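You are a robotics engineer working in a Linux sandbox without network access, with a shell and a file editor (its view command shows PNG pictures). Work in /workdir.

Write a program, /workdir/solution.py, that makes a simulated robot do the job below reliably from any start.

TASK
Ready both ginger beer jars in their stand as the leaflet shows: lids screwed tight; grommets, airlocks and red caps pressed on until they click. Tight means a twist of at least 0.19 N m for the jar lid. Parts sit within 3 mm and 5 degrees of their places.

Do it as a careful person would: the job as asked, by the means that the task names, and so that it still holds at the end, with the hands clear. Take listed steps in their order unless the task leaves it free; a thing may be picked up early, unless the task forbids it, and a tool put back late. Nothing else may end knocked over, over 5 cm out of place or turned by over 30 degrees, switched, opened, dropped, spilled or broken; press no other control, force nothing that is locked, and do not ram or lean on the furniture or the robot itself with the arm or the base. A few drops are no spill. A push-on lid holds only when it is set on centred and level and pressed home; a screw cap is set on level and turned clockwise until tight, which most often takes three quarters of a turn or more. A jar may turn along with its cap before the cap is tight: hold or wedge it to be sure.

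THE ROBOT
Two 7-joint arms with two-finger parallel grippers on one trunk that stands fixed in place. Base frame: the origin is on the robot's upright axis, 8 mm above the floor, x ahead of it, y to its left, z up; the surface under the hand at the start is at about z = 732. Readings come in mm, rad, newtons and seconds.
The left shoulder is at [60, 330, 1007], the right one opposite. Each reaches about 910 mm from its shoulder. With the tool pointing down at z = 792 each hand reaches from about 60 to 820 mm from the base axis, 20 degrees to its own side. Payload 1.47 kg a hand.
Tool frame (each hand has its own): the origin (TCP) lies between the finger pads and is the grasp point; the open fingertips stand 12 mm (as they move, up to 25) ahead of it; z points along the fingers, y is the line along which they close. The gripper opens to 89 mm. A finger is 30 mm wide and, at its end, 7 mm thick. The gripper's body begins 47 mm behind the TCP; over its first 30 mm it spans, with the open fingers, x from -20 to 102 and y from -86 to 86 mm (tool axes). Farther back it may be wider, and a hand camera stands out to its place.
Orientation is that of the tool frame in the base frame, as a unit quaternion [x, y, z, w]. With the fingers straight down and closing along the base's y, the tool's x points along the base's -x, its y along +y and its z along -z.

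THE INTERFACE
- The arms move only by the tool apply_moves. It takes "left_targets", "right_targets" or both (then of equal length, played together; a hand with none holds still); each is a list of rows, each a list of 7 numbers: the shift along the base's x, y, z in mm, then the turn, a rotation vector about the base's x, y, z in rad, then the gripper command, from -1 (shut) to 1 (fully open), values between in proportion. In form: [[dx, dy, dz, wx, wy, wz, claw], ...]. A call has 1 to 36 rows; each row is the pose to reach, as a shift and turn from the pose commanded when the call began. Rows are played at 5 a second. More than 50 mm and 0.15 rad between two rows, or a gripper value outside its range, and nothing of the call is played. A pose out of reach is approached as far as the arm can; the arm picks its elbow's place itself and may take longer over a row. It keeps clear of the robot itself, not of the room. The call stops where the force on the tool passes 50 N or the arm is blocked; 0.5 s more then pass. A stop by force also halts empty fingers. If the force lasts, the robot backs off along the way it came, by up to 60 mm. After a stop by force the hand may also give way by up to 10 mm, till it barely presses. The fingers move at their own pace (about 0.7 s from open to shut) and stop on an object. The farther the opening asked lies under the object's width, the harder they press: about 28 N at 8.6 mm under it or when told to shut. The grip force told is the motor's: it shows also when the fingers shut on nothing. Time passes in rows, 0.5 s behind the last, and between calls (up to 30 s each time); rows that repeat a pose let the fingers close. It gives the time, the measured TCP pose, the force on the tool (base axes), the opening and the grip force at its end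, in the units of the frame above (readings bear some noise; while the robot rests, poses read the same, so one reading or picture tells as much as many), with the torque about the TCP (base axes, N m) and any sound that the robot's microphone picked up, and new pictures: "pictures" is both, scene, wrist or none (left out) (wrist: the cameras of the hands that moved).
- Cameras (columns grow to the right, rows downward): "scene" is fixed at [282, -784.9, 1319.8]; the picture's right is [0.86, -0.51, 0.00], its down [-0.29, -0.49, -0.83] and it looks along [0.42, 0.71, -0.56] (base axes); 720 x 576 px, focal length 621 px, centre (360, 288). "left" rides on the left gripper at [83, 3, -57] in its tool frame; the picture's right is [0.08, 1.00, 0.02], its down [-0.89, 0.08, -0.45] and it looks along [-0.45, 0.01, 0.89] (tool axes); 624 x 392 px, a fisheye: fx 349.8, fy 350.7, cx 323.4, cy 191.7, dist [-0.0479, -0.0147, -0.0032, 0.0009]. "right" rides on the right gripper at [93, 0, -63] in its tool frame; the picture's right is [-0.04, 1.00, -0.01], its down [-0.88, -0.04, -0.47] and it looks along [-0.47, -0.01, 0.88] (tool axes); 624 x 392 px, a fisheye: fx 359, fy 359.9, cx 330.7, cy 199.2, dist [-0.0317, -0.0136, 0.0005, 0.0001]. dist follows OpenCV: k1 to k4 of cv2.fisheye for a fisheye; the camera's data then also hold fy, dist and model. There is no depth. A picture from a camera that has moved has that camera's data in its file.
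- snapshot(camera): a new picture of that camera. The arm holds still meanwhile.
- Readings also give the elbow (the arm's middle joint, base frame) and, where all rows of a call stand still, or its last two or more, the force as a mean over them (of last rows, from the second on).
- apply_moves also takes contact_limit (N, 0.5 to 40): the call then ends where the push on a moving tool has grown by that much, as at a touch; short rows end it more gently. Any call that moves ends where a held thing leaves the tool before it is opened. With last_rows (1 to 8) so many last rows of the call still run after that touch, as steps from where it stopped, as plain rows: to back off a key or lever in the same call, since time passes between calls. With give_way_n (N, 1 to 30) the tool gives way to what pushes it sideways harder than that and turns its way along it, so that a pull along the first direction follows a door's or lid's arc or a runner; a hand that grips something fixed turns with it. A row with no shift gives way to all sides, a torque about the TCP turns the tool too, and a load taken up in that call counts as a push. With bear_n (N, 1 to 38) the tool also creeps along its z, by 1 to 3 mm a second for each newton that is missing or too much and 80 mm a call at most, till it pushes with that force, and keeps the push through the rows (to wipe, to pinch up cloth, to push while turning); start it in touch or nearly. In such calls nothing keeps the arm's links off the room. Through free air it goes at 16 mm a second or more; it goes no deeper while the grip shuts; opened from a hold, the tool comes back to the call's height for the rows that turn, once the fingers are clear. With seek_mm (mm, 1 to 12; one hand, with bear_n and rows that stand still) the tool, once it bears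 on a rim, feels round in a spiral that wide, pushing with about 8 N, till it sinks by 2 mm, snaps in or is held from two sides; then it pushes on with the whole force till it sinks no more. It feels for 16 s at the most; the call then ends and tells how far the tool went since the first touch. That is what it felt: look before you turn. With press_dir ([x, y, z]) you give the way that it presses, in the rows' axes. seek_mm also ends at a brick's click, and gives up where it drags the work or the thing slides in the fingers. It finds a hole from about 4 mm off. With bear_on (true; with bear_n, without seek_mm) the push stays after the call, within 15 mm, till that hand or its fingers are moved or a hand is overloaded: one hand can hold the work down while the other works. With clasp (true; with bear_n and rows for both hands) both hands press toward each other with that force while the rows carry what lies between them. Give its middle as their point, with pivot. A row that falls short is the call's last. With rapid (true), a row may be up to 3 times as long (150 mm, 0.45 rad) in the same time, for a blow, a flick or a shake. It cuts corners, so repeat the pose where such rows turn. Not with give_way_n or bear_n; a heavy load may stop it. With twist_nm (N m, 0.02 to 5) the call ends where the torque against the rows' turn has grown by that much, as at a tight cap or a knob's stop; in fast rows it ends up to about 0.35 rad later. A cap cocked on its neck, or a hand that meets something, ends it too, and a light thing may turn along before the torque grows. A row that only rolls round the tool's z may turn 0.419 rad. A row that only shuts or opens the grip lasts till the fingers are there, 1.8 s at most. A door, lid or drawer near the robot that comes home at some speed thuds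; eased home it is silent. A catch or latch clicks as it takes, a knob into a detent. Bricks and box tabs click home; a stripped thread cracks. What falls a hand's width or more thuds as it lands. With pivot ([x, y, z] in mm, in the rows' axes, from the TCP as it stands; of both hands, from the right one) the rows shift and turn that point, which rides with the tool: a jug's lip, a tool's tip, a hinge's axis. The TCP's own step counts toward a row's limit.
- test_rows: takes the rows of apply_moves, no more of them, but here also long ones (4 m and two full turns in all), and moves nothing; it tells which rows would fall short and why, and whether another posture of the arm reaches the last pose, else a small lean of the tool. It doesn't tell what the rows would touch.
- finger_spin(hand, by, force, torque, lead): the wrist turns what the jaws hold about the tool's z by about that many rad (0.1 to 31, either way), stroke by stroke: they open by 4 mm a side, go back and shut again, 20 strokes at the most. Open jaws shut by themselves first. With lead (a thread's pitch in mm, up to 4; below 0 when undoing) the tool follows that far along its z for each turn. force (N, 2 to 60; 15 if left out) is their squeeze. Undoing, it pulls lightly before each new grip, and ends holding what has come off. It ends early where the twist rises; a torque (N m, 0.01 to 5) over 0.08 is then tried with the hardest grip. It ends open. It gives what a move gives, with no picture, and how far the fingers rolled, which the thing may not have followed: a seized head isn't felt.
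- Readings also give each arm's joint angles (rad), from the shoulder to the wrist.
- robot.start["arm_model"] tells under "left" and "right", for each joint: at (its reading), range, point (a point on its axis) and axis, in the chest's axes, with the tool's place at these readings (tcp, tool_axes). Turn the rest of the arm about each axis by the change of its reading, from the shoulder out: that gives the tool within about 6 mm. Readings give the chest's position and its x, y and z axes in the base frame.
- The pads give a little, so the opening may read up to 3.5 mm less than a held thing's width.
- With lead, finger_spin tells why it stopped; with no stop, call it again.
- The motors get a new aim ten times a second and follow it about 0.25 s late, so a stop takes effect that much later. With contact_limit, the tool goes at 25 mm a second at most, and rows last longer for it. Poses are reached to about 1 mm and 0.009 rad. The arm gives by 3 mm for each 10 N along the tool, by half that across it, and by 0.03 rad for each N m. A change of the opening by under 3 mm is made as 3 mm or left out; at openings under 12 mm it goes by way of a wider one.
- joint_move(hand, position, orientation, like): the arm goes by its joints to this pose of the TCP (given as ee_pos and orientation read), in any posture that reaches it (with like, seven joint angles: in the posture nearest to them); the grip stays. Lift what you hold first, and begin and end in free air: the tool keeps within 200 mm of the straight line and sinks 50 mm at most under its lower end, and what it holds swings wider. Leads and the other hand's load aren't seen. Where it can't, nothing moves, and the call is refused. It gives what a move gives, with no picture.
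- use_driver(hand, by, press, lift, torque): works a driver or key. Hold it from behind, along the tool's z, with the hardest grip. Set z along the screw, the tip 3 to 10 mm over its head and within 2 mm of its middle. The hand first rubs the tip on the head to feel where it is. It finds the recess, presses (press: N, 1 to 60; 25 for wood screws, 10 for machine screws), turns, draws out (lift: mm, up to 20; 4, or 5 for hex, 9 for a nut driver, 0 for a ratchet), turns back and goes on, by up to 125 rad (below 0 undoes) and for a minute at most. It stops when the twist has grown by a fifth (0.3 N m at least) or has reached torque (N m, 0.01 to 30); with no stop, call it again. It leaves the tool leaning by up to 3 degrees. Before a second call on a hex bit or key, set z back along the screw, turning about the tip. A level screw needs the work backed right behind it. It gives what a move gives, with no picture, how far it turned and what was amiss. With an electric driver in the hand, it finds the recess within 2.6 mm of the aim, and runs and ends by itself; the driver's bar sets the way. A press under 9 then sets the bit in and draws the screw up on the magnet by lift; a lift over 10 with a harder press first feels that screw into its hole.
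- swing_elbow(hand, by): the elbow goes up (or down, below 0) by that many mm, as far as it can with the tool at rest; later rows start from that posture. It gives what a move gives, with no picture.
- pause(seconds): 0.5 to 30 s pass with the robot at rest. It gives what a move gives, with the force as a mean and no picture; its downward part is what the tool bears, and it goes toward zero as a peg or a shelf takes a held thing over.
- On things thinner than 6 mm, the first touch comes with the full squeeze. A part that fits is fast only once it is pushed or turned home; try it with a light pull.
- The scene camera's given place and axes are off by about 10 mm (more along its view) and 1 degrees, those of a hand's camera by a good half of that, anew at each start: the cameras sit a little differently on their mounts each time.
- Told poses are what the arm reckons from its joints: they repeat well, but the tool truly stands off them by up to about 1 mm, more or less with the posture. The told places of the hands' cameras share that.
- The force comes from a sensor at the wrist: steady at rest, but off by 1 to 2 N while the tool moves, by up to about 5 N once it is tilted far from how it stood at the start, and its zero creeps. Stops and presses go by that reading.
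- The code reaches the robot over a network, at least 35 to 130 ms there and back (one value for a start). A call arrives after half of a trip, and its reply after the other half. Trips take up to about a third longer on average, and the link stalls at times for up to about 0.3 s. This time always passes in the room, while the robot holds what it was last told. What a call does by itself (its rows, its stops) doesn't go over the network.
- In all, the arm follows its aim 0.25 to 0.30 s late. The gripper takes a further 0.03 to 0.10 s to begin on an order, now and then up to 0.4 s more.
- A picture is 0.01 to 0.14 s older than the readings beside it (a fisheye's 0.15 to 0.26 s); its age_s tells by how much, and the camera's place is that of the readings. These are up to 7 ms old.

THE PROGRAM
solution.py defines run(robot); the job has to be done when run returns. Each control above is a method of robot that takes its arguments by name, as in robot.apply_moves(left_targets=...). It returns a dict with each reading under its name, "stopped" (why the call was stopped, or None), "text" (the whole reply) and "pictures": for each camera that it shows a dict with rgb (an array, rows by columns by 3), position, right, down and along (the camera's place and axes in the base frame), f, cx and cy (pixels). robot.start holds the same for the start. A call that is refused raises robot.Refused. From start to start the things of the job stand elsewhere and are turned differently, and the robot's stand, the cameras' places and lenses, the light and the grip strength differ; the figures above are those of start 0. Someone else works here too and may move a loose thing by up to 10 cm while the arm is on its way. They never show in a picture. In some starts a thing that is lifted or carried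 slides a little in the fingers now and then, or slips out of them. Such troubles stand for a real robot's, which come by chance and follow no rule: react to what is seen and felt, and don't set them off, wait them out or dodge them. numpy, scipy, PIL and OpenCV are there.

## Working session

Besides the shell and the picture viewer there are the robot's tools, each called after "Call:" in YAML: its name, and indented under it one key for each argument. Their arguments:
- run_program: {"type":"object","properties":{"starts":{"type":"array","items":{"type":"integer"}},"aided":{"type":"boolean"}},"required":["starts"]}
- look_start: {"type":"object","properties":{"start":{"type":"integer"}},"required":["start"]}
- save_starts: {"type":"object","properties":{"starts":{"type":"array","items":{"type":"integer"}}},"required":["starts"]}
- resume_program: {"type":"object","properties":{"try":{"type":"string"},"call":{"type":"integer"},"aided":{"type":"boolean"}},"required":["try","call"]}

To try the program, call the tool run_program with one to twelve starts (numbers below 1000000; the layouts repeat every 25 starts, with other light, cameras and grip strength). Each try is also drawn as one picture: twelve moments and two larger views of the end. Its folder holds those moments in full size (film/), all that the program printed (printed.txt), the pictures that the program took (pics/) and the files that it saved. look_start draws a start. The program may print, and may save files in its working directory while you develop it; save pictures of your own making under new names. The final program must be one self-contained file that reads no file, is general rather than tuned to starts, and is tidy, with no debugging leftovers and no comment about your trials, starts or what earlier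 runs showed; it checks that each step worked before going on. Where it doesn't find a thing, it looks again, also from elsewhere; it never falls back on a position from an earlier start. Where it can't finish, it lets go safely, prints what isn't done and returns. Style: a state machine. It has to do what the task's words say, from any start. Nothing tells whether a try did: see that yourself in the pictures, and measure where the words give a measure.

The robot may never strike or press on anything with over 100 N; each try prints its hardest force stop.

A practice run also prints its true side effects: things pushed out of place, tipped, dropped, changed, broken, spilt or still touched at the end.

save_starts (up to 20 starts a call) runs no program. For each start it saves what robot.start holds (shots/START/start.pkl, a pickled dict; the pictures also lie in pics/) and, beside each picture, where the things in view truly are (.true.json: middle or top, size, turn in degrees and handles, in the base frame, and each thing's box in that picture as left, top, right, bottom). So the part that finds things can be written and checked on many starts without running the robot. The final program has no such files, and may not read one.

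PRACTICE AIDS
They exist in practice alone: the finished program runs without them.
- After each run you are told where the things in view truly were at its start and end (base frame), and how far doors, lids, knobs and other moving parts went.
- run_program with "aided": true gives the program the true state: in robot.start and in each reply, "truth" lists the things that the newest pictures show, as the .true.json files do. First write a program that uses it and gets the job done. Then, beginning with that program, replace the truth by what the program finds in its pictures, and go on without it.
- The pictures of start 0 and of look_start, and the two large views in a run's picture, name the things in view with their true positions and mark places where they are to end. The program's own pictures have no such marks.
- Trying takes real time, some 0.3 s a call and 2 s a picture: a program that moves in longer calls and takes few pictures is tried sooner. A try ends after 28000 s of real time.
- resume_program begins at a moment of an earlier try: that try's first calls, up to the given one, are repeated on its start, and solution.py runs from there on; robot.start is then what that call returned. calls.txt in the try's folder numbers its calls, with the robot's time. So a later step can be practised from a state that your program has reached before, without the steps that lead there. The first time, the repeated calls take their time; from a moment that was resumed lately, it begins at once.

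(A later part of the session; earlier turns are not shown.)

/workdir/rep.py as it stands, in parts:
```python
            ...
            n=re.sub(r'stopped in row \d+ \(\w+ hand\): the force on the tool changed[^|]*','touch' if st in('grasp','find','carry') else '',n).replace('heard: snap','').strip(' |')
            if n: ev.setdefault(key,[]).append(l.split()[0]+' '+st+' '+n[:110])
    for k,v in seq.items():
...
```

```bash
cd /workdir && sed -i "s/if n: ev.set/n=re.sub(r'stopped in row (\\\\d+) \\\\(\\\\w+ hand\\\\): the held thing left the tool.*',r'' if st=='press' else r'LEFT\\\\1',n).strip(' |')\n            if n: ev.set/" rep.py && python rep.py 015 | cut -c1-420
```

```text
== 015_start12
   r jar c30  set [4] err [-0.5 1.3 0.9] SLIDE [ 0.2 -0.1 0.5] lean 0.2 new err [-0.5 1. 0.5] tt 0
   l jar c50  set [4] err [-0.4 -0.1 -2.3] SLIDE [ 1.3 -0.5 0.5] lean 0.5 new err [ 0.5 0.3 -2.6] tt 0
   l weight c68  set [4] err [-0. 1. -1.8] SLIDE [-0. 0. 0.] lean 0.6 new err [-0. 1. -1.8] tt 1
   r weight c88  set [4] err [-0.1 1.2 0.9] SLIDE [-0. -0. 0.] lean 0.3 new err [-0.1 1.2 0.9] tt 0
   r lid c106  set [4] err [0.3 0.7 0.8] SLIDE [ 0. -0. 0.] lean 0.1 new err [0.3 0.7 0.8] tt 0
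   l lid c200  set [4] err [ 0.5 0.9 -1.8] SLIDE [ 0. -0. 0.] lean 0.1 new err [ 0.5 0.9 -1.8] tt 0
   l grommet c292  set [4] err [-0.2 1.5 0.7] SLIDE [ 0.3 -0. 2.5] lean 0.3 new err [ 0.5 1.2 -1.7] tt 0
   r grommet c325  set [4] err [-0. 0.7 1.3] SLIDE [0. 0. 0.] lean 0.3 new err [-0. 0.7 1.3] tt 0
   r airlock c355  set [4] err [0.2 0.7 1. ] SLIDE [-0. -0. 0.] lean 0.3 new err [0.2 0.7 1. ] tt 0
   l airlock c392  set [4] err [ 0.5 1.2 -1.8] SLIDE [-0. 0. 0.] lean 0.2 new err [ 0.5 1.2 -1.8] tt 1
   l float c425  set [4] err [ 0.1 0.6 -1.7] SLIDE [ 0. -0. 0.] lean 0.3 new err [ 0.1 0.6 -1.7] tt 0
   r float c446  set [4] err [0.2 1.2 0.6] SLIDE [ 0. 0. -0.] lean 0.1 new err [0.2 1.2 0.6] tt 0
   r cap c464 find gras lift carr look find gras lift carr set chec pres tick set [4] c474 carry heard: thud | LEFT7 err [0.5 0.9 0.2] SLIDE [ 0. -0. 0.] lean 0.1 new err [0.5 0.9 0.2] tt 0
   l cap c511  set [4] err [-0.1 1.3 -1.6] SLIDE [ 0. -0. 0.] lean 0.3 new err [-0.1 1.3 -1.6] tt 0
   j6min 0.3 elbow 1131.0  h c541 t860
== 015_start19
   r jar c29  set [4] err [0.1 0.9 0.3] SLIDE [-1.3 -0.8 1. ] lean 0.7 new err [-0.9 0.8 -0.9] tt 0
   l jar c49  set [4] err [-0.7 -0.1 -0.1] SLIDE [-0.3 -0. 0.6] lean 0.2 new err [-0.8 -0. -0.7] tt 0
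   l weight c67  set [4] err [ 0.8 0. -0.7] SLIDE [ 0. -0. 0.] lean 0.2 new err [ 0.8 0. -0.7] tt 0
   r weight c87  set [4] err [ 1. 1.5 -0.6] SLIDE [-0. -0. 0.] lean 0.7 new err [ 1. 1.5 -0.6] tt 1
   r lid c105 find gras find look find gras lift carr set chec scre tick set [4] err [ 0.8 0.4 -0.2] SLIDE [0. 0. 0.] lean 0.5 new err [ 0.8 0.4 -0.2] tt 0
   l lid c211  set [4] err [ 0.1 -0.4 -0.4] SLIDE [-0. 0. 0.] lean 0.2 new err [ 0.1 -0.4 -0.4] tt 0
   l grommet c299  set [8] err [-0. -0.2 -0.8] SLIDE [-0. 0. 0.] lean 0.4 new err [-0. -0.2 -0.8] tt 0
   r grommet c338  set [8] err [-0.1 0.7 -0.2] SLIDE [-0. -0. -0.] lean 0.4 new err [-0.1 0.7 -0.2] tt 0
   r airlock c374  set [4] err [1.1 0.3 0. ] SLIDE [-0. -0. -0.] lean 0.2 new err [1.1 0.3 0. ] tt 1
   l airlock c412  set [4] err [ 0.6 0.1 -0.7] SLIDE [-0. -0. -0.] lean 0.2 new err [ 0.6 0.1 -0.7] tt 1
   l float c443  set [4] err [-0. -1.1 -0.4] SLIDE [-0. 0. 0.] lean 0.2 new err [-0. -1.1 -0.4] tt 0
   r float c464  set [4] err [-0.2 0.4 -0.3] SLIDE [ 0. 0. -0.] lean 0.2 new err [-0.2 0.4 -0.3] tt 0
   r cap c482  set [4] err [-0.3 0.4 0.1] SLIDE [ 0. 0. -0.] lean 0.1 new err [-0.3 0.4 0.1] tt 0
   l cap c512  set [4] err [0. 0.4 0.4] SLIDE [-0. 0. 0.] lean 0.1 new err [0. 0.4 0.4] tt 0
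   j6min 0.3 elbow 1163.0  h c539 t864
== 015_start20
   r jar c30  set [4] err [ 0.6 -1.1 0.9] SLIDE [-0.2 -0.6 0.6] lean 0.3 new err [ 0.3 -0.5 0.3] tt 0
   l jar c50  set [4] err [ 0. -0.8 0.6] SLIDE [-1. -1.4 0.3] lean 0.9 new err [ 0.5 -0.2 -0.2] tt 0
   l weight c68  set [4] err [ 0.1 -1. 0. ] SLIDE [ 0. 0. -0.] lean 0.2 new err [ 0.1 -1. 0. ] tt 0
   r weight c88  set [4] err [ 0.5 -0.7 0.9] SLIDE [-0. -0. -0.] lean 0.5 new err [ 0.5 -0.7 0.9] tt 1
   r lid c106  set [4] err [ 0.2 -0.1 1. ] SLIDE [-0. -0. -0.] lean 0.3 new err [ 0.2 -0.1 1. ] tt 0
   l lid c201  set [4] err [ 0.6 -0.8 0.5] SLIDE [-0. -0. -0.] lean 0.2 new err [ 0.6 -0.8 0.5] tt 0
   l grommet c293  set [4] err [ 0.1 -0.7 -0. ] SLIDE [-0. -0. 0.] lean 0.4 new err [ 0.1 -0.7 -0. ] tt 0
   r grommet c326  set [4] err [ 0.8 -0.7 1.2] SLIDE [-0. -0. 0.] lean 0.4 new err [ 0.8 -0.7 1.2] tt 0
   r airlock c352  set [4] err [ 0. -0.6 1.4] SLIDE [ 0. -0. 0.] lean 0.2 new err [ 0. -0.6 1.4] tt 1
   l airlock c385  set [4] err [ 0.4 -0.2 0.2] SLIDE [ 0. 0. -0.] lean 0.2 new err [ 0.4 -0.2 0.2] tt 0
   l float c420 find gras lift look find gras find look find gras lift carr set carr set put_ find gras lift carr set carr set put_ find gras lift carr set chec tick set [14, 34, 14, 34, 8] c429 lift heard: thud | LEFT10 err [ 2.3 -2.7 -4.2] SLIDE [-0. 0. -0.] lean 0.5 new err [ 2.3 -2.7 -4.2] tt 89 err [ 1.9 -2. -4.1] SLIDE [ 0. -0. -0.] lean 0.4 new err [ 1.9 -2. -4.1] tt 88 err [ 2.5 -2.7 -4.9] SLIDE [ 0. -0. -0.]
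   r float c610  set [4] err [ 0.4 -0.7 1.1] SLIDE [-0. -0. 0.] lean 0.1 new err [ 0.4 -0.7 1.1] tt 0
   r cap c628  set [4] err [0.6 0. 1.3] SLIDE [ 0. 0. -0.] lean 0.1 new err [0.6 0. 1.3] tt 0
   l cap c659 find gras lift carr set carr set put_ find gras lift carr set chec look find gras find gras find gras find gras find gras find gras give set [14, 34, 4] err [-0.3 -1.1 0.1] SLIDE [-0. 0. -0.] lean 0.6 new err [-0.3 -1.1 0.1] tt 1 c672 set heard: pop err [-1.3 0.2 -0.3] SLIDE [ 0. -0. -0.] lean 0.5 new err [-1.3 0.2 -0.3] tt 43 err [ 0.3 -0.4 0.6] SLIDE [ 0. 0. -0.] lean 0.1 new err [ 0.3 -0.4 0.6] tt 0 
   j6min 0.1 elbow 1026.0   c786 t1316
== 015_start21
   r jar c31  set [4] err [ 1.1 -0.8 -0.5] SLIDE [-1.1 0.2 0.9] lean 0.1 new err [ 0.5 -0.8 -1.6] tt 0
   l jar c51 find gras lift carr look give set [] c61 carry LEFT11
   r weight c90  set [4] err [ 1.4 -0. -1. ] SLIDE [-0. -0. 0.] lean 0.5 new err [ 1.4 -0. -1. ] tt 0
   r lid c108  set [4] err [ 1.6 -0.3 -0.2] SLIDE [ 0. 0. -0.] lean 0.6 new err [ 1.6 -0.3 -0.2] tt 1
   r grommet c210  set [8] err [ 1.3 -0.8 -0.6] SLIDE [-0. -0. 0.] lean 0.1 new err [ 1.3 -0.8 -0.6] tt 0
   r airlock c240  set [4] err [ 2. -0.9 -0.8] SLIDE [0. 0. 0.] lean 0.4 new err [ 2. -0.9 -0.8] tt 1
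   r float c272 find gras lift carr look find gras lift carr set carr set put_ find gras lift carr set carr set put_ find gras lift carr set carr set put_ find gras lift carr set give put_ set [14, 34, 14, 34, 14, 34, 14] c282 carry heard: thud | LEFT5 err [-3.8 -1.9 -5. ] SLIDE [ 0. 0. -0.] lean 0.6 new err [-3.8 -1.9 -5. ] tt 89 err [-3. -1.6 -4.8] SLIDE [-0. -0. -0.] lean 0.4 new err [-3. -1.6 -4.8] tt 90 err [-3.
   j6min 0.3 elbow 1116.0  h c515 t892
== 015_start22
   r jar c31  set [4] err [-0.6 1.2 1. ] SLIDE [-0.7 1.2 0.6] lean 0.6 new err [-0.5 0.2 0.3] tt 0
   l jar c51  set [4] err [ 0.2 -0.3 -0.8] SLIDE [-0.1 0.5 1.1] lean 0.3 new err [ 0.2 -0.6 -1.9] tt 0
   l weight c69  set [4] err [-0.4 -1.5 -1.4] SLIDE [-0. 0. -0.] lean 0.2 new err [-0.4 -1.5 -1.4] tt 0
   r weight c89  set [4] err [0.9 0.3 0.4] SLIDE [0. 0. 0.] lean 0.4 new err [0.9 0.3 0.4] tt 1
   r lid c107  set [4] err [0. 0.3 0.4] SLIDE [0. 0. 0.] lean 0.1 new err [0. 0.3 0.4] tt 0
   l lid c222  set [4] err [ 0. -0.8 -1.1] SLIDE [-0. 0. 0.] lean 0.1 new err [ 0. -0.8 -1.1] tt 0
   l grommet c337  set [4] err [-0.3 -0.8 -1.4] SLIDE [ 0. -0. -0.] lean 0.0 new err [-0.3 -0.8 -1.4] tt 0
   r grommet c368  set [4] c375 grasp LEFT2 err [0.2 0.8 0.1] SLIDE [-0. -0. -0.] lean 0.5 new err [0.2 0.8 0.1] tt 1
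   r airlock c401  set [4] err [0. 0.6 1.1] SLIDE [-0. -0. 0.] lean 0.1 new err [0. 0.6 1.1] tt 0
   l airlock c436  set [4] err [ 0.4 -1. -1.3] SLIDE [ 0. -0. -0.] lean 0.2 new err [ 0.4 -1. -1.3] tt 0
   l float c469  set [4] err [ 0. -0.7 -0.6] SLIDE [ 0. -0. 0.] lean 0.3 new err [ 0. -0.7 -0.6] tt 0
   r float c490  set [4] err [-0.2 -0. 0. ] SLIDE [0. 0. 0.] lean 0.1 new err [-0.2 -0. 0. ] tt 0
   r cap c508  set [4] err [0.4 0.7 1.2] SLIDE [ 0. 0. -0.] lean 0.1 new err [0.4 0.7 1.2] tt 0
   l cap c538  set [4] err [ 0.2 -0.9 -0.7] SLIDE [-0. 0. 0.] lean 0.2 new err [ 0.2 -0.9 -0.7] tt 0
   j6min 0.1 elbow 1111.0  h c568 t875
== 015_start30
   r jar c29  set [4] err [1.3 0. 4. ] SLIDE [-1.5 -0.4 4.5] lean 0.3 new err [ 0.8 -0. -0.7] tt 0
   l jar c50 find look find gras lift look find gras lift carr set chec tick set [4] c75 lift LEFT5 err [ 1.2 -0.6 -0.4] SLIDE [-0.6 0.5 0.5] lean 0.3 new err [ 0.6 -0.6 -1. ] tt 0
   l weight c99  set [4] err [ 0.3 -0.1 -1. ] SLIDE [-0. 0. -0.] lean 0.1 new err [ 0.3 -0.1 -1. ] tt 0
   r weight c119  set [4] err [ 1.1 0.2 -0.5] SLIDE [-0. -0. 0.] lean 0.4 new err [ 1.1 0.2 -0.5] tt 0
   r lid c137  set [12] err [ 0.3 -0.2 0.3] SLIDE [0. 0. 0.] lean 0.2 new err [ 0.3 -0.2 0.3] tt 0
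   l lid c256  set [4] err [ 0.3 -0.2 -0.1] SLIDE [-0. 0. -0.] lean 0.3 new err [ 0.3 -0.2 -0.1] tt 0
   l grommet c365  set [4] err [ 0.6 0. -0.9] SLIDE [-0. 0. -0.] lean 0.3 new err [ 0.6 0. -0.9] tt 0
   r grommet c397  set [8] err [ 0.2 -0.1 -0.2] SLIDE [-0. 0. 0.] lean 0.3 new err [ 0.2 -0.1 -0.2] tt 0
   r airlock c431  set [4] err [ 0.9 0.1 -0.1] SLIDE [-0. -0. 0.] lean 0.1 new err [ 0.9 0.1 -0.1] tt 0
   l airlock c464  set [4] err [ 0.7 -0.8 -0.6] SLIDE [-0. 0. -0.] lean 0.1 new err [ 0.7 -0.8 -0.6] tt 1
   l float c492 find gras lift look find gras lift carr set chec tick set [4] c502 lift LEFT7 err [ 1. -0.2 -0.5] SLIDE [-0. 0. -0.] lean 0.0 new err [ 1. -0.2 -0.5] tt 0
   r float c529  set [4] err [ 0.7 -0. 0.3] SLIDE [0. 0. 0.] lean 0.2 new err [ 0.7 -0. 0.3] tt 0
   r cap c547  set [4] err [ 1. 0.4 -0.3] SLIDE [ 0. 0. -0.] lean 0.3 new err [ 1. 0.4 -0.3] tt 0
   l cap c578  set [4] err [ 0.1 -0. -0.2] SLIDE [ 0. -0. 0.] lean 0.0 new err [ 0.1 -0. -0.2] tt 0
   j6min 0.2 elbow 1131.0  h c605 t942
== 015_start33
   r jar c31  set [4] c32 find hardest press of base, trunk or arm so far: 41 N c34 grasp hardest press of base, trunk or arm so far: 41 N c35 grasp hardest press of base, trunk or arm so far: 41 N c37 grasp hardest press of base, trunk or arm so far: 41 N c38 grasp hardest press of base, trunk or arm so far: 41 N c40 lift hardest press of base, trunk or arm so far: 41 N c41 carry hardest press of base, trunk or arm 
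   l jar c52  set [4] c53 find hardest press of base, trunk or arm so far: 41 N c55 grasp hardest press of base, trunk or arm so far: 41 N c56 grasp hardest press of base, trunk or arm so far: 41 N c58 grasp hardest press of base, trunk or arm so far: 41 N c59 grasp hardest press of base, trunk or arm so far: 41 N c61 lift hardest press of base, trunk or arm so far: 41 N c62 carry hardest press of base, trunk or arm 
   l weight c70  set [4] c71 find hardest press of base, trunk or arm so far: 41 N c73 grasp hardest press of base, trunk or arm so far: 41 N c74 grasp hardest press of base, trunk or arm so far: 41 N c76 grasp hardest press of base, trunk or arm so far: 41 N c77 grasp hardest press of base, trunk or arm so far: 41 N c79 lift hardest press of base, trunk or arm so far: 41 N c80 carry hardest press of base, trunk or a
   r weight c90  set [4] c91 find hardest press of base, trunk or arm so far: 41 N c93 grasp hardest press of base, trunk or arm so far: 41 N c94 grasp hardest press of base, trunk or arm so far: 41 N c96 grasp hardest press of base, trunk or arm so far: 41 N c97 grasp hardest press of base, trunk or arm so far: 41 N c99 lift hardest press of base, trunk or arm so far: 41 N c100 carry hardest press of base, trunk or 
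   r lid c108  set [4] c109 find hardest press of base, trunk or arm so far: 41 N c111 grasp hardest press of base, trunk or arm so far: 41 N c112 grasp hardest press of base, trunk or arm so far: 41 N c114 grasp hardest press of base, trunk or arm so far: 41 N c115 grasp hardest press of base, trunk or arm so far: 41 N c117 lift hardest press of base, trunk or arm so far: 41 N c118 carry hardest press of base, trunk
   l lid c206  set [8] c207 find hardest press of base, trunk or arm so far: 41 N c209 grasp hardest press of base, trunk or arm so far: 41 N c210 grasp hardest press of base, trunk or arm so far: 41 N c212 grasp hardest press of base, trunk or arm so far: 41 N c213 grasp hardest press of base, trunk or arm so far: 41 N c215 lift hardest press of base, trunk or arm so far: 41 N c216 carry hardest press of base, trunk
   l grommet c306  set [8] c307 find hardest press of base, trunk or arm so far: 41 N c308 find hardest press of base, trunk or arm so far: 41 N c310 grasp hardest press of base, trunk or arm so far: 41 N c311 grasp hardest press of base, trunk or arm so far: 41 N c313 grasp hardest press of base, trunk or arm so far: 41 N c314 grasp hardest press of base, trunk or arm so far: 41 N c316 lift hardest press of base, tr
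   r grommet c345  set [8] c346 find hardest press of base, trunk or arm so far: 41 N c348 grasp hardest press of base, trunk or arm so far: 41 N c349 grasp hardest press of base, trunk or arm so far: 41 N c351 grasp hardest press of base, trunk or arm so far: 41 N c352 grasp hardest press of base, trunk or arm so far: 41 N c354 lift hardest press of base, trunk or arm so far: 41 N c355 carry hardest press of base, t
   r airlock c377 find gras lift carr set carr set chec pres tick set [14, 8] c378 find hardest press of base, trunk or arm so far: 41 N c379 find hardest press of base, trunk or arm so far: 41 N c381 grasp hardest press of base, trunk or arm so far: 41 N c382 grasp hardest press of base, trunk or arm so far: 41 N c384 grasp hardest press of base, trunk or arm so far: 41 N c385 grasp hardest press of base, trunk or a
   l airlock c435  set [4] c436 find hardest press of base, trunk or arm so far: 41 N c438 grasp hardest press of base, trunk or arm so far: 41 N c439 grasp hardest press of base, trunk or arm so far: 41 N c441 grasp hardest press of base, trunk or arm so far: 41 N c442 grasp hardest press of base, trunk or arm so far: 41 N c444 lift hardest press of base, trunk or arm so far: 41 N c445 carry hardest press of base, t
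   l float c470  set [4] c471 find hardest press of base, trunk or arm so far: 41 N c472 find hardest press of base, trunk or arm so far: 41 N c474 grasp hardest press of base, trunk or arm so far: 41 N c475 grasp hardest press of base, trunk or arm so far: 41 N c477 grasp hardest press of base, trunk or arm so far: 41 N c478 grasp hardest press of base, trunk or arm so far: 41 N c480 lift hardest press of base, trun
   r float c491  set [4] c492 find hardest press of base, trunk or arm so far: 41 N c494 grasp hardest press of base, trunk or arm so far: 41 N c495 grasp hardest press of base, trunk or arm so far: 41 N c497 grasp hardest press of base, trunk or arm so far: 41 N c498 grasp hardest press of base, trunk or arm so far: 41 N c500 lift hardest press of base, trunk or arm so far: 41 N c501 carry hardest press of base, tru
   r cap c509  set [4] c510 find hardest press of base, trunk or arm so far: 41 N c512 grasp hardest press of base, trunk or arm so far: 41 N c513 grasp hardest press of base, trunk or arm so far: 41 N c515 grasp hardest press of base, trunk or arm so far: 41 N c516 grasp hardest press of base, trunk or arm so far: 41 N c518 lift hardest press of base, trunk or arm so far: 41 N c519 carry hardest press of base, trunk
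   l cap c539  set [4] c540 find hardest press of base, trunk or arm so far: 41 N c542 grasp hardest press of base, trunk or arm so far: 41 N c543 grasp hardest press of base, trunk or arm so far: 41 N c545 grasp hardest press of base, trunk or arm so far: 41 N c546 grasp hardest press of base, trunk or arm so far: 41 N c548 lift hardest press of base, trunk or arm so far: 41 N c549 carry hardest press of base, trunk
   j6min 0.3 elbow 1122.0 ['c1 survey the left forearm leant on something, up to 42 N | hardest press of base, trunk or arm so far: 39 N | | stopped', 'c2 survey the left forearm leant on something, up to 53 N | hardest press of base, trunk or arm so far: 41 N | | stopped', 'c3 survey hardest press of base, trunk or arm so far: 41 N', 'c4 survey hardest press of base, trunk or arm so far: 41 N', 'c6 survey hardest pr
== 015_start34
   r jar c32  set [6] err [ 0. 0.6 -0.8] SLIDE [-0.1 0.4 0.6] lean 0.0 new err [ 0.1 0.4 -1.4] tt 0
   l jar c54  set [4] err [ 0.5 0.6 -1. ] SLIDE [-0. -0.2 0.6] lean 0.5 new err [ 0.6 0.7 -1.6] tt 1
   l weight c72  set [4] err [ 0.7 1.3 -0.7] SLIDE [-0. -0. 0.] lean 0.2 new err [ 0.7 1.3 -0.7] tt 0
   r weight c92  set [4] err [ 0.3 0.2 -0.2] SLIDE [-0. -0. -0.] lean 0.6 new err [ 0.3 0.2 -0.2] tt 1
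   r lid c110  set [4] err [ 0.9 0.1 -0.8] SLIDE [-0. -0. 0.] lean 0.6 new err [ 0.9 0.1 -0.8] tt 1
   l lid c215  set [4] err [ 0.8 0.7 -0.4] SLIDE [-0. 0. 0.] lean 0.3 new err [ 0.8 0.7 -0.4] tt 0
   l grommet c318  set [12] err [-0.2 1.5 1.6] SLIDE [-1.6 -0. 3.5] lean 0.1 new err [-1. 1.7 -2.2] tt 1
   r grommet c357  set [8] c364 grasp LEFT2 err [-1. -0.1 -1.2] SLIDE [-0. -0. 0.] lean 0.3 new err [-1. -0.1 -1.2] tt 0
   r airlock c394  set [4] err [ 0.7 1.4 -0.7] SLIDE [0. 0. 0.] lean 0.2 new err [ 0.7 1.4 -0.7] tt 1
   l airlock c428  set [4] err [ 0.9 0.9 -1.2] SLIDE [ 0. -0. -0.] lean 0.1 new err [ 0.9 0.9 -1.2] tt 0
   l float c465 find gras find look find gras lift look find gras lift carr set carr set put_ find gras lift carr set carr set put_ find gras lift look find gras find gras give set [14, 34, 14, 34] c489 lift heard: thud | LEFT10 err [-3.8 1.5 -5.9] SLIDE [10.7 0.2 -8.6] lean 0.1 new err [ 4.8 -0.6 4.7] tt 89 err [ 4.9 -0.4 5.7] SLIDE [ 0. -0. 0.] lean 0.5 new err [ 4.9 -0.4 5.7] tt 90 err [-0.6 1.3 -5.1] SLIDE [ 6.3 
   r float c656  set [4] err [ 0.5 1.1 -0.3] SLIDE [-0. 0. 0.] lean 0.4 new err [ 0.5 1.1 -0.3] tt 0
   r cap c674  set [6] err [-0.1 0.6 -0.9] SLIDE [-0. -0. -0.] lean 0.0 new err [-0.1 0.6 -0.9] tt 0 c706 press , pop
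   j6min 0.0 elbow 1099.0   c708 t1108
```

```bash
cd /workdir && ls && cat build.sh && wc -l src/* && cat src/p1_vision.py
```

```text
a1.py
a10.py
a2.py
a3.py
a4.py
a5.py
a6.py
a7.py
a8.py
a9.py
base0.py
build.sh
cal.pkl
cal2.pkl
cam0.py
ed.py
eng.py
final.py
fk.py
g1.py
g2.py
g3.py
g4.py
lay.py
lay2.py
mont.py
off.py
old
pics
reach.py
reach2.py
rep.py
runs
seg.sh
shots
solution.py
src
start0
t1.py
t10.py
t11.py
t12.py
t13.py
t14.py
t15.py
t2.py
t3.py
t4.py
t5.py
t6.py
t7.py
t8.py
t9.py
tr.py
v
vc.py
vi.py
vw.py
#!/bin/bash
cd /workdir; cat src/p1_vision.py src/p2_arm.py src/p3_job.py > final.py
if [ "$1" = final ]; then cp final.py solution.py; else cat final.py src/dev.py $1 > solution.py; fi
python -c "import solution" && wc -l final.py
   72 src/dev.py
  438 src/p1_vision.py
  179 src/p2_arm.py
  594 src/p3_job.py
   16 src/x.py
   20 src/x_common.py
 1319 total
"""Ready two ginger beer jars in their stand, step by step as the leaflet shows.

Each hand serves the pocket on its own side. It works with its camera on the far
side and its fingers leaning forward, so that it reaches far and looks straight down.
Lengths are in mm, angles in rad. The parts' measures are nominal: their common scale
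and the height of the boards are measured when the hand cameras are calibrated.
"""
import math
from collections import Counter
from contextlib import suppress
from copy import copy
from dataclasses import dataclass, replace
from enum import Enum, auto

import cv2
import numpy as np
from scipy.ndimage import gaussian_filter1d, maximum_filter
from scipy.optimize import least_squares
from scipy.spatial.transform import Rotation

UP = np.array([0.0, 0.0, 1.0])
ZERO = np.zeros(3)
LEVEL = np.eye(3)


# ---------------------------------------------------------------- geometry

def turned(vector):
    return Rotation.from_rotvec(vector).as_matrix()


def heading(yaw):
    return np.array([math.cos(yaw), math.sin(yaw), 0.0])


def bearing(vector):
    return math.atan2(vector[1], vector[0])


def wrapped(angle, period=2 * math.pi):
    return (angle + period / 2) % period - period / 2


def span(vector):
    """The horizontal length of a vector."""
    return math.hypot(vector[0], vector[1])


def at_height(point, z):
    return np.array([point[0], point[1], z])


def grid(centre, reach, step, first=LEVEL[0], second=LEVEL[1]):
    """A square lattice of points round a centre, as rows by columns by 3."""
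    ticks = step * np.arange(-round(reach / step), round(reach / step) + 1)
    return centre + ticks[:, None, None] * first + ticks[None, :, None] * second


def fingertip(width):
    """How far the fingertips stand ahead of the TCP; the jaws swing on 55 mm links."""
    return math.sqrt(55.0 ** 2 - (width / 2 - 9.3) ** 2) - 30.0


# ---------------------------------------------------------------- shapes

# Colour channels, as weights on the logarithms of red, green and blue.
LIGHT = (1 / 3, 1 / 3, 1 / 3)
WHITISH = (0.0, 0.0, 1.0)
REDDISH = (1.0, -1.0, 0.0)
GREENISH = (-1.0, 1.0, 0.0)
BLUISH = (-1.0, 0.0, 1.0)
ANY_COLOUR = None

PAD_LIP = 2.1           # how far a finger reaches beyond the corner that the camera sees


@dataclass
class Edge:
    """Points along a visible edge. Where its wall faces the eye, `low` shows, else `high`."""
    low: np.ndarray
    high: np.ndarray
    outward: np.ndarray
    along: np.ndarray
    channel: tuple
    step: float     # by how much the channel should at least be greater inside


def upright_edge(plan, angles, low, high, channel, step):
    outward = np.array([heading(a) for a in angles])
    return Edge(plan + low * UP, plan + high * UP, outward, np.cross(UP, outward), channel, step)


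def ring(radius, low, high, channel, step, count=40):
    angles = np.arange(count) * 2 * math.pi / count
    plan = radius * np.array([heading(a) for a in angles])
    return upright_edge(plan, angles, low, high, channel, step)


def square(half, low, high, channel, step, corner=4.0, count=10):
    angles = np.repeat(np.arange(4), count) * math.pi / 2
    ticks = np.tile(np.linspace(corner - half, half - corner, count), 4)
    plan = np.array([half * heading(a) + t * heading(a + math.pi / 2) for a, t in zip(angles, ticks)])
    return upright_edge(plan, angles, low, high, channel, step)


def finger_edges(width):
    """The outline of both fingers as the hand's own camera sees it, in the tool frame."""
    strokes = [((16.3, 2.5, 0), (16.3, 5.9, 0), (0, 0, 1), 4),
               ((16.3, 6.9, -1.5), (16.3, 6.9, -12), (0, 1, 0), 8),
               ((8.2, 9.4, -8.7), (8.2, 12.9, -8.7), (0, 0, 1), 4),
               ((8.2, 13.9, -10.2), (8.2, 13.9, -20), (0, 1, 0), 6),
               ((13.3, 0.1, 1.2), (-9.7, 0.1, 1.2), (0, 0, 1), 8)]
    root = np.array([0, width / 2, fingertip(width) - PAD_LIP])
    points, outward, along = [], [], []
    for mirror in (np.array([1, 1, 1]), np.array([1, -1, 1])):
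        for start, end, out, count in strokes:
            way = np.subtract(end, start) * mirror
            points += list((np.linspace(start, end, count) + root) * mirror)
            outward += [out * mirror] * count
            along += [way / np.linalg.norm(way)] * count
    points = np.array(points)
    return [Edge(points, points, np.array(outward, float), np.array(along), LIGHT, -0.8)]


EDGES = {
    "pocket": [square(30, 24, 24, LIGHT, -0.4), square(42, 24, 24, LIGHT, 0.3)],
    "peg": [ring(3.6, 8.5, 8.5, LIGHT, 0.3, 24)],
    "jar": [ring(24, 110, 110, BLUISH, 0.12), ring(21.2, 110, 110, BLUISH, -0.1),
            ring(21.2, 94, 94, BLUISH, -0.1)],
    "weight": [ring(19.45, 3, 9, GREENISH, 0.25)],
    "lid": [ring(28.5, 16, 16, WHITISH, 0.35), ring(7.9, 15.4, 15.4, WHITISH, -0.5, 20)],
    "grommet": [ring(11.7, 6, 14.6, LIGHT, -0.9)],
    "airlock": [ring(16.1, 68, 68, BLUISH, 0.12), ring(13.3, 68, 68, BLUISH, -0.08, 20),
                ring(16.1, 22.5, 68, BLUISH, 0.2), ring(4.1, 59, 59, LIGHT, 0.2, 30)],
    "float": [ring(9.9, 0, 29, BLUISH, 0.8)],
    "cap": [ring(18.75, 0, 11.2, REDDISH, 0.55)],
}
JAR_BODY = [square(29, 82, 82, ANY_COLOUR, 0.25, corner=6, count=20),
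            square(28.5, 0, 82, ANY_COLOUR, 0.25, corner=6, count=20)]


@dataclass
class Body:
    """A shape at a pose: `foot` is the middle of its underside."""
    edges: list
    foot: np.ndarray
    axes: np.ndarray
    scale: float

    def point(self, local):
        return self.foot + self.scale * np.asarray(local) @ self.axes.T

    def moved(self, shift, turn=ZERO, about=ZERO):
        """The body turned about its own point `about`, then shifted."""
        pivot, rotation = self.point(about), turned(turn)
        return replace(self, foot=pivot + rotation @ (self.foot - pivot) + shift, axes=rotation @ self.axes)

    def into(self, origin, axes):
        """The body in the coordinates of another frame."""
        return replace(self, foot=(self.foot - origin) @ axes, axes=axes.T @ self.axes)

    def out_of(self, origin, axes):
        return replace(self, foot=origin + axes @ self.foot, axes=axes @ self.axes)

    def outline(self):
        return self.point(np.concatenate([points for edge in self.edges for points in (edge.low, edge.high)]))

    def showing(self, edge, eye):
        """The local points of an edge that make the outline from this eye."""
        eye = (eye - self.foot) @ self.axes / self.scale
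        facing = np.sum((eye - edge.low) * edge.outward, axis=1) > 0
        return np.where(facing[:, None], edge.low, edge.high)

    @property
    def yaw(self):
        return bearing(self.axes[:, 0])

    @property
    def lean(self):
        return math.acos(min(1.0, self.axes[2, 2]))


# ---------------------------------------------------------------- seeing

def told_axes(shot):
    axes = np.column_stack([shot["right"], shot["down"], shot["along"]])
    return Rotation.from_matrix(axes).as_matrix()


class HandCamera:
    """How a camera is told to sit on its hand, and the correction found for that."""

    def __init__(self, shot, tcp, tool):
        self.tcp = (tcp - shot["position"]) @ told_axes(shot)
        self.tool = told_axes(shot).T @ tool
        self.place = (shot["position"] - tcp) @ tool
        self.reset()

    def reset(self):
        self.shift, self.turn = ZERO, LEVEL
        self.doubt = 9.0    # how far off the fingers may show


class Picture:
    """A picture from a hand camera, with the tool's pose and opening at that moment."""

    def __init__(self, shot, camera, width):
        self.camera, self.width = camera, width
        self.told_eye, self.told_axes = np.array(shot["position"]), told_axes(shot)
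        self.tcp = self.told_eye + self.told_axes @ camera.tcp
        self.tool = self.told_axes @ camera.tool
        self.focal = np.array([shot["f"], shot["fy"]], np.float32)
        self.centre = np.array([shot["cx"], shot["cy"]], np.float32)
        self.lens = [float(k) for k in shot["dist"]]
        self.colour = cv2.GaussianBlur(shot["rgb"].astype(np.float32), (0, 0), 0.6) + 12
        self.log = np.log(self.colour)
        self.uncover()
        self.cover_fingers()

    @property
    def eye(self):
        return self.told_eye + self.told_axes @ self.camera.shift

    @property
    def axes(self):
        return self.told_axes @ self.camera.turn

    def pixels(self, rays):
        """Where rays, given in the camera's axes, fall in the fisheye picture."""
        off = np.sqrt(rays[..., 0] ** 2 + rays[..., 1] ** 2) + 1e-6
        angle = np.arctan2(off, rays[..., 2])
        k, a2 = self.lens, angle * angle
        stretch = angle * (1 + a2 * (k[0] + a2 * (k[1] + a2 * (k[2] + a2 * k[3])))) / off
        stretch[angle > 1.25] = 1e3
        return rays[..., :2] * stretch[..., None] * self.focal + self.centre

    def project(self, points):
        return self.pixels((np.atleast_2d(points) - self.eye) @ self.axes)

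    def shows(self, body):
        return bool(sample(self.clear, self.project(body.outline())[None]).all())

    def uncover(self):
        self.clear = np.zeros(self.colour.shape[:2], np.uint8)
        self.clear[3:-3, 3:-3] = 1

    def cover(self, points):
        """Leave out of all searches what lies in the outline of these points."""
        outline = cv2.convexHull(np.clip(self.project(points), -2000, 2000).astype(np.int32))
        cv2.fillConvexPoly(self.clear, outline, 0)

    def cover_fingers(self):
        doubt, tip = self.camera.doubt, fingertip(self.width) - PAD_LIP
        for side in (1, -1):
            for front, thick, end in ((16.3, 7, 0), (13.3, 1, 1.2), (8.2, 14, -8.7), (12, 30, -28)):
                block = [(x, side * (self.width / 2 + y), z) for x in (-15 - doubt, front + doubt)
                         for y in (-doubt, thick + doubt) for z in (tip + end + doubt, -22)]
                self.cover(self.tcp + np.array(block) @ self.tool.T)

    def fingers(self):
        return Body(finger_edges(self.width), self.tcp, self.tool, 1.0)


def sample(image, pixels, how=cv2.INTER_LINEAR):
    """The image's values at a 2-D array of pixel places."""
    return cv2.remap(image, np.asarray(pixels, np.float32), None, how)


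def colour_change(change):
    """The size of a change of log colour; hue counts more than shade."""
    shade = change.mean(axis=-1, keepdims=True)
    return np.sqrt(shade[..., 0] ** 2 + 6 * np.sum((change - shade) ** 2, axis=-1))


def likeness(body, feet, pictures, band=1.3, thin=2):
    """For each trial foot, how well (0 to 1) the body's edges show in the pictures."""
    places = feet.reshape(-1, 3)
    total, seen = np.zeros(len(places)), np.zeros(len(places))
    count = sum(len(edge.low[::thin]) for edge in body.edges)
    for picture in pictures:
        to_camera = (body.axes.T @ picture.axes).astype(np.float32)
        for edge in body.edges:
            low, high, outward = (a[::thin].astype(np.float32) for a in (edge.low, edge.high, edge.outward))
            low, high = low * np.float32(body.scale), high * np.float32(body.scale)
            image = picture.log if edge.channel is None else picture.log @ np.float32(edge.channel)
            across = np.float32(band) * outward @ to_camera
            for begin in range(0, len(places), 4000):
                batch = slice(begin, begin + 4000)
                eye = ((picture.eye - places[batch]) @ body.axes).astype(np.float32)
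                facing = eye @ outward.T > np.sum(low * outward, axis=1)
                rays = np.where(facing[..., None], low @ to_camera, high @ to_camera) - (eye @ to_camera)[:, None]
                inner, outer = picture.pixels(rays - across), picture.pixels(rays + across)
                clear = sample(picture.clear, inner) & sample(picture.clear, outer)
                change = sample(image, inner) - sample(image, outer)
                change = colour_change(change) if edge.channel is None else change
                total[batch] += np.sum(np.clip(change / edge.step, -1, 1) * clear, axis=1)
                seen[batch] += clear.sum(axis=1)
    return (total / np.maximum(seen, 0.5 * count * math.sqrt(len(pictures)))).reshape(feet.shape[:-1])


def search(body, pictures, reach, step=2.0, yaws=(0.0,), band=1.3, thin=2):
    """The best match of the body within `reach` of its place, level, and its likeness."""
    feet, best = grid(body.foot, reach, step), (body, -1.0)
    for yaw in yaws:
        trial = body.moved(ZERO, yaw * UP)
        scores = likeness(trial, feet, pictures, band, thin)
        index = np.unravel_index(scores.argmax(), scores.shape)
        if scores[index] > best[1]:
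            best = replace(trial, foot=feet[index]), float(scores[index])
    return best


def trace(body, picture, reach):
    """Follow each edge point across its edge to the sharpest change within `reach` pixels.

    Returns the local points that found one, its pixels, the normals there, and the
    number of points that were in view.
    """
    ticks = np.arange(-reach - 2.5, reach + 2.6, 0.5)
    marks, in_view = [(np.zeros((0, 3)), np.zeros((0, 2)), np.zeros((0, 2)))], 0
    for edge in body.edges:
        local = body.showing(edge, picture.eye)
        pixel, ahead, outside = (picture.project(body.point(local + 0.1 * way))
                                 for way in (0, edge.along, edge.outward))
        normal = (ahead - pixel)[:, ::-1] * (1, -1)
        normal /= np.linalg.norm(normal, axis=1, keepdims=True) + 1e-9
        normal *= np.sign(np.sum((outside - pixel) * normal, axis=1, keepdims=True))
        line = pixel[:, None] + normal[:, None] * ticks[None, :, None]
        clear = sample(picture.clear, line).min(axis=1) > 0
        if clear.sum() < 4:
            continue
        in_view += int(clear.sum())
        colour = sample(picture.colour, line[clear], cv2.INTER_CUBIC)
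        fall = -2 * gaussian_filter1d(colour, 1.2, order=1, axis=1)[:, 4:-4]
        if edge.channel is None:
            sharp = colour_change(fall / colour.mean(axis=1, keepdims=True)) / edge.step
        else:
            # A hue is taken against the part's own colour, so that its shading makes no edge.
            is_hue = abs(sum(edge.channel)) < 0.1
            own = np.median(colour[:, 0] if is_hue else colour.mean(axis=1), axis=0)
            sharp = fall / own @ edge.channel / edge.step
        peak = np.argmax(sharp * np.exp(-0.25 * (ticks[4:-4] / reach) ** 2), axis=1)
        peak, rows = peak.clip(1, sharp.shape[1] - 2), np.arange(len(sharp))
        before, top, after = (sharp[rows, peak + i] for i in (-1, 0, 1))
        fine = 0.25 * (before - after) / np.minimum(before - 2 * top + after, -1e-6)
        good = (top > 0.12) & (np.abs(fine) < 1)
        found = pixel[clear] + normal[clear] * (ticks[4:-4][peak] + fine)[:, None]
        marks.append((local[clear][good], found[good], normal[clear][good]))
    return (*(np.concatenate(column) for column in zip(*marks)), in_view)


def fit_edges(arrange, spread, reaches, begin=None):
    """Find the numbers for which the edges lie best on those in the pictures.

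    arrange(numbers) gives (body, picture) pairs; `spread` tells how far each number
    may plausibly be from zero. Returns the numbers and each pair's share of fitting points.
    """
    spread = np.asarray(spread, float)
    numbers = np.zeros(len(spread)) if begin is None else np.array(begin, float)
    unit = np.eye(len(spread))

    def misses(trial):
        return [np.sum((picture.project(body.point(local)) - found) * normal, axis=1)
                for (body, picture), (local, found, normal, _) in zip(arrange(trial), marks)]

    for reach in reaches:
        marks = [trace(body, picture, reach) for body, picture in arrange(numbers)]
        miss = np.concatenate(misses(numbers))
        slope = np.array([np.concatenate(misses(numbers + 1e-3 * spread * u)) - miss for u in unit]).T * 1e3
        change, weight = np.zeros(len(spread)), np.ones(len(miss))
        for _ in range(6):
            change = -np.linalg.solve(slope.T @ (slope * weight[:, None]) + unit,
                                      slope.T @ (weight * miss) + numbers / spread)
            weight = 1 / (1 + (4 * (miss + slope @ change) / reach) ** 2)
        numbers = numbers + change * spread
    shares = [np.sum(np.abs(miss) < 1.2) / mark[3] if mark[3] else math.nan
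              for miss, mark in zip(misses(numbers), marks)]
    return numbers, np.array(shares)


def refine(body, pictures, spread=(5, 5, 0, 0, 0, 0), reaches=(4, 3, 2), about=ZERO, axes=LEVEL):
    """The body shifted and turned to fit the pictures, and the share of its edges that fit."""
    def moved(numbers):
        return body.moved(axes @ numbers[:3], axes @ numbers[3:], about)

    numbers, shares = fit_edges(lambda n: [(moved(n), picture) for picture in pictures],
                                np.maximum(spread, 1e-6), reaches)
    return moved(numbers), mean_share(shares)


def mean_share(shares):
    shares = shares[~np.isnan(shares)]
    return float(shares.mean()) if len(shares) else 0.0


def calibrate(camera, pictures, parts):
    """Correct the camera's mount from views of its own fingers and of parts on one board.

    Returns the parts at their fitted places, height and scale, and the share of edges that fit.
    """
    def placed(numbers):
        return {name: replace(body, foot=body.foot + np.append(shift, numbers[6]), scale=body.scale + numbers[7])
                for (name, body), shift in zip(parts.items(), numbers[8:].reshape(-1, 2))}

    def arrange(numbers):
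        camera.shift, camera.turn = numbers[:3], turned(numbers[3:6])
        return [(body, picture) for body in placed(numbers).values() for picture in pictures] + fingers

    spread, fingers = [6] * 3 + [0.012] * 3 + [15, 0.04] + [15] * 2 * len(parts), []
    numbers = align_roughly(arrange, np.array(spread))
    numbers, _ = fit_edges(arrange, spread, (5, 3, 2), numbers)
    for picture in pictures:
        bare = copy(picture)
        bare.uncover()
        fingers.append((picture.fingers(), bare))
    numbers, shares = fit_edges(arrange, spread, (14, 8, 4, 2, 2), numbers)
    arrange(numbers)
    camera.doubt = 1.0
    return placed(numbers), min(mean_share(shares[:-len(fingers)]), mean_share(shares[-len(fingers):]))


def align_roughly(arrange, spread):
    """The numbers that bring each body near to where a search finds it in each picture."""
    def middle(body, picture):
        return picture.project(body.point(body.edges[0].high.mean(axis=0)))[0]

    def misses(numbers):
        pixels = [(middle(*pair) - sight) * weight for pair, sight, weight in zip(arrange(numbers), sights, weights)]
        return np.concatenate(pixels + [numbers / spread])

    sights, weights = [], []
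    for body, picture in arrange(0 * spread):
        match, score = search(body, [picture], 26, step=1.5, band=2.2)
        sights.append(middle(match, picture))
        weights.append(float(score > 0.6))
    return least_squares(misses, 0 * spread, x_scale=spread, loss="soft_l1", max_nfev=30).x
```

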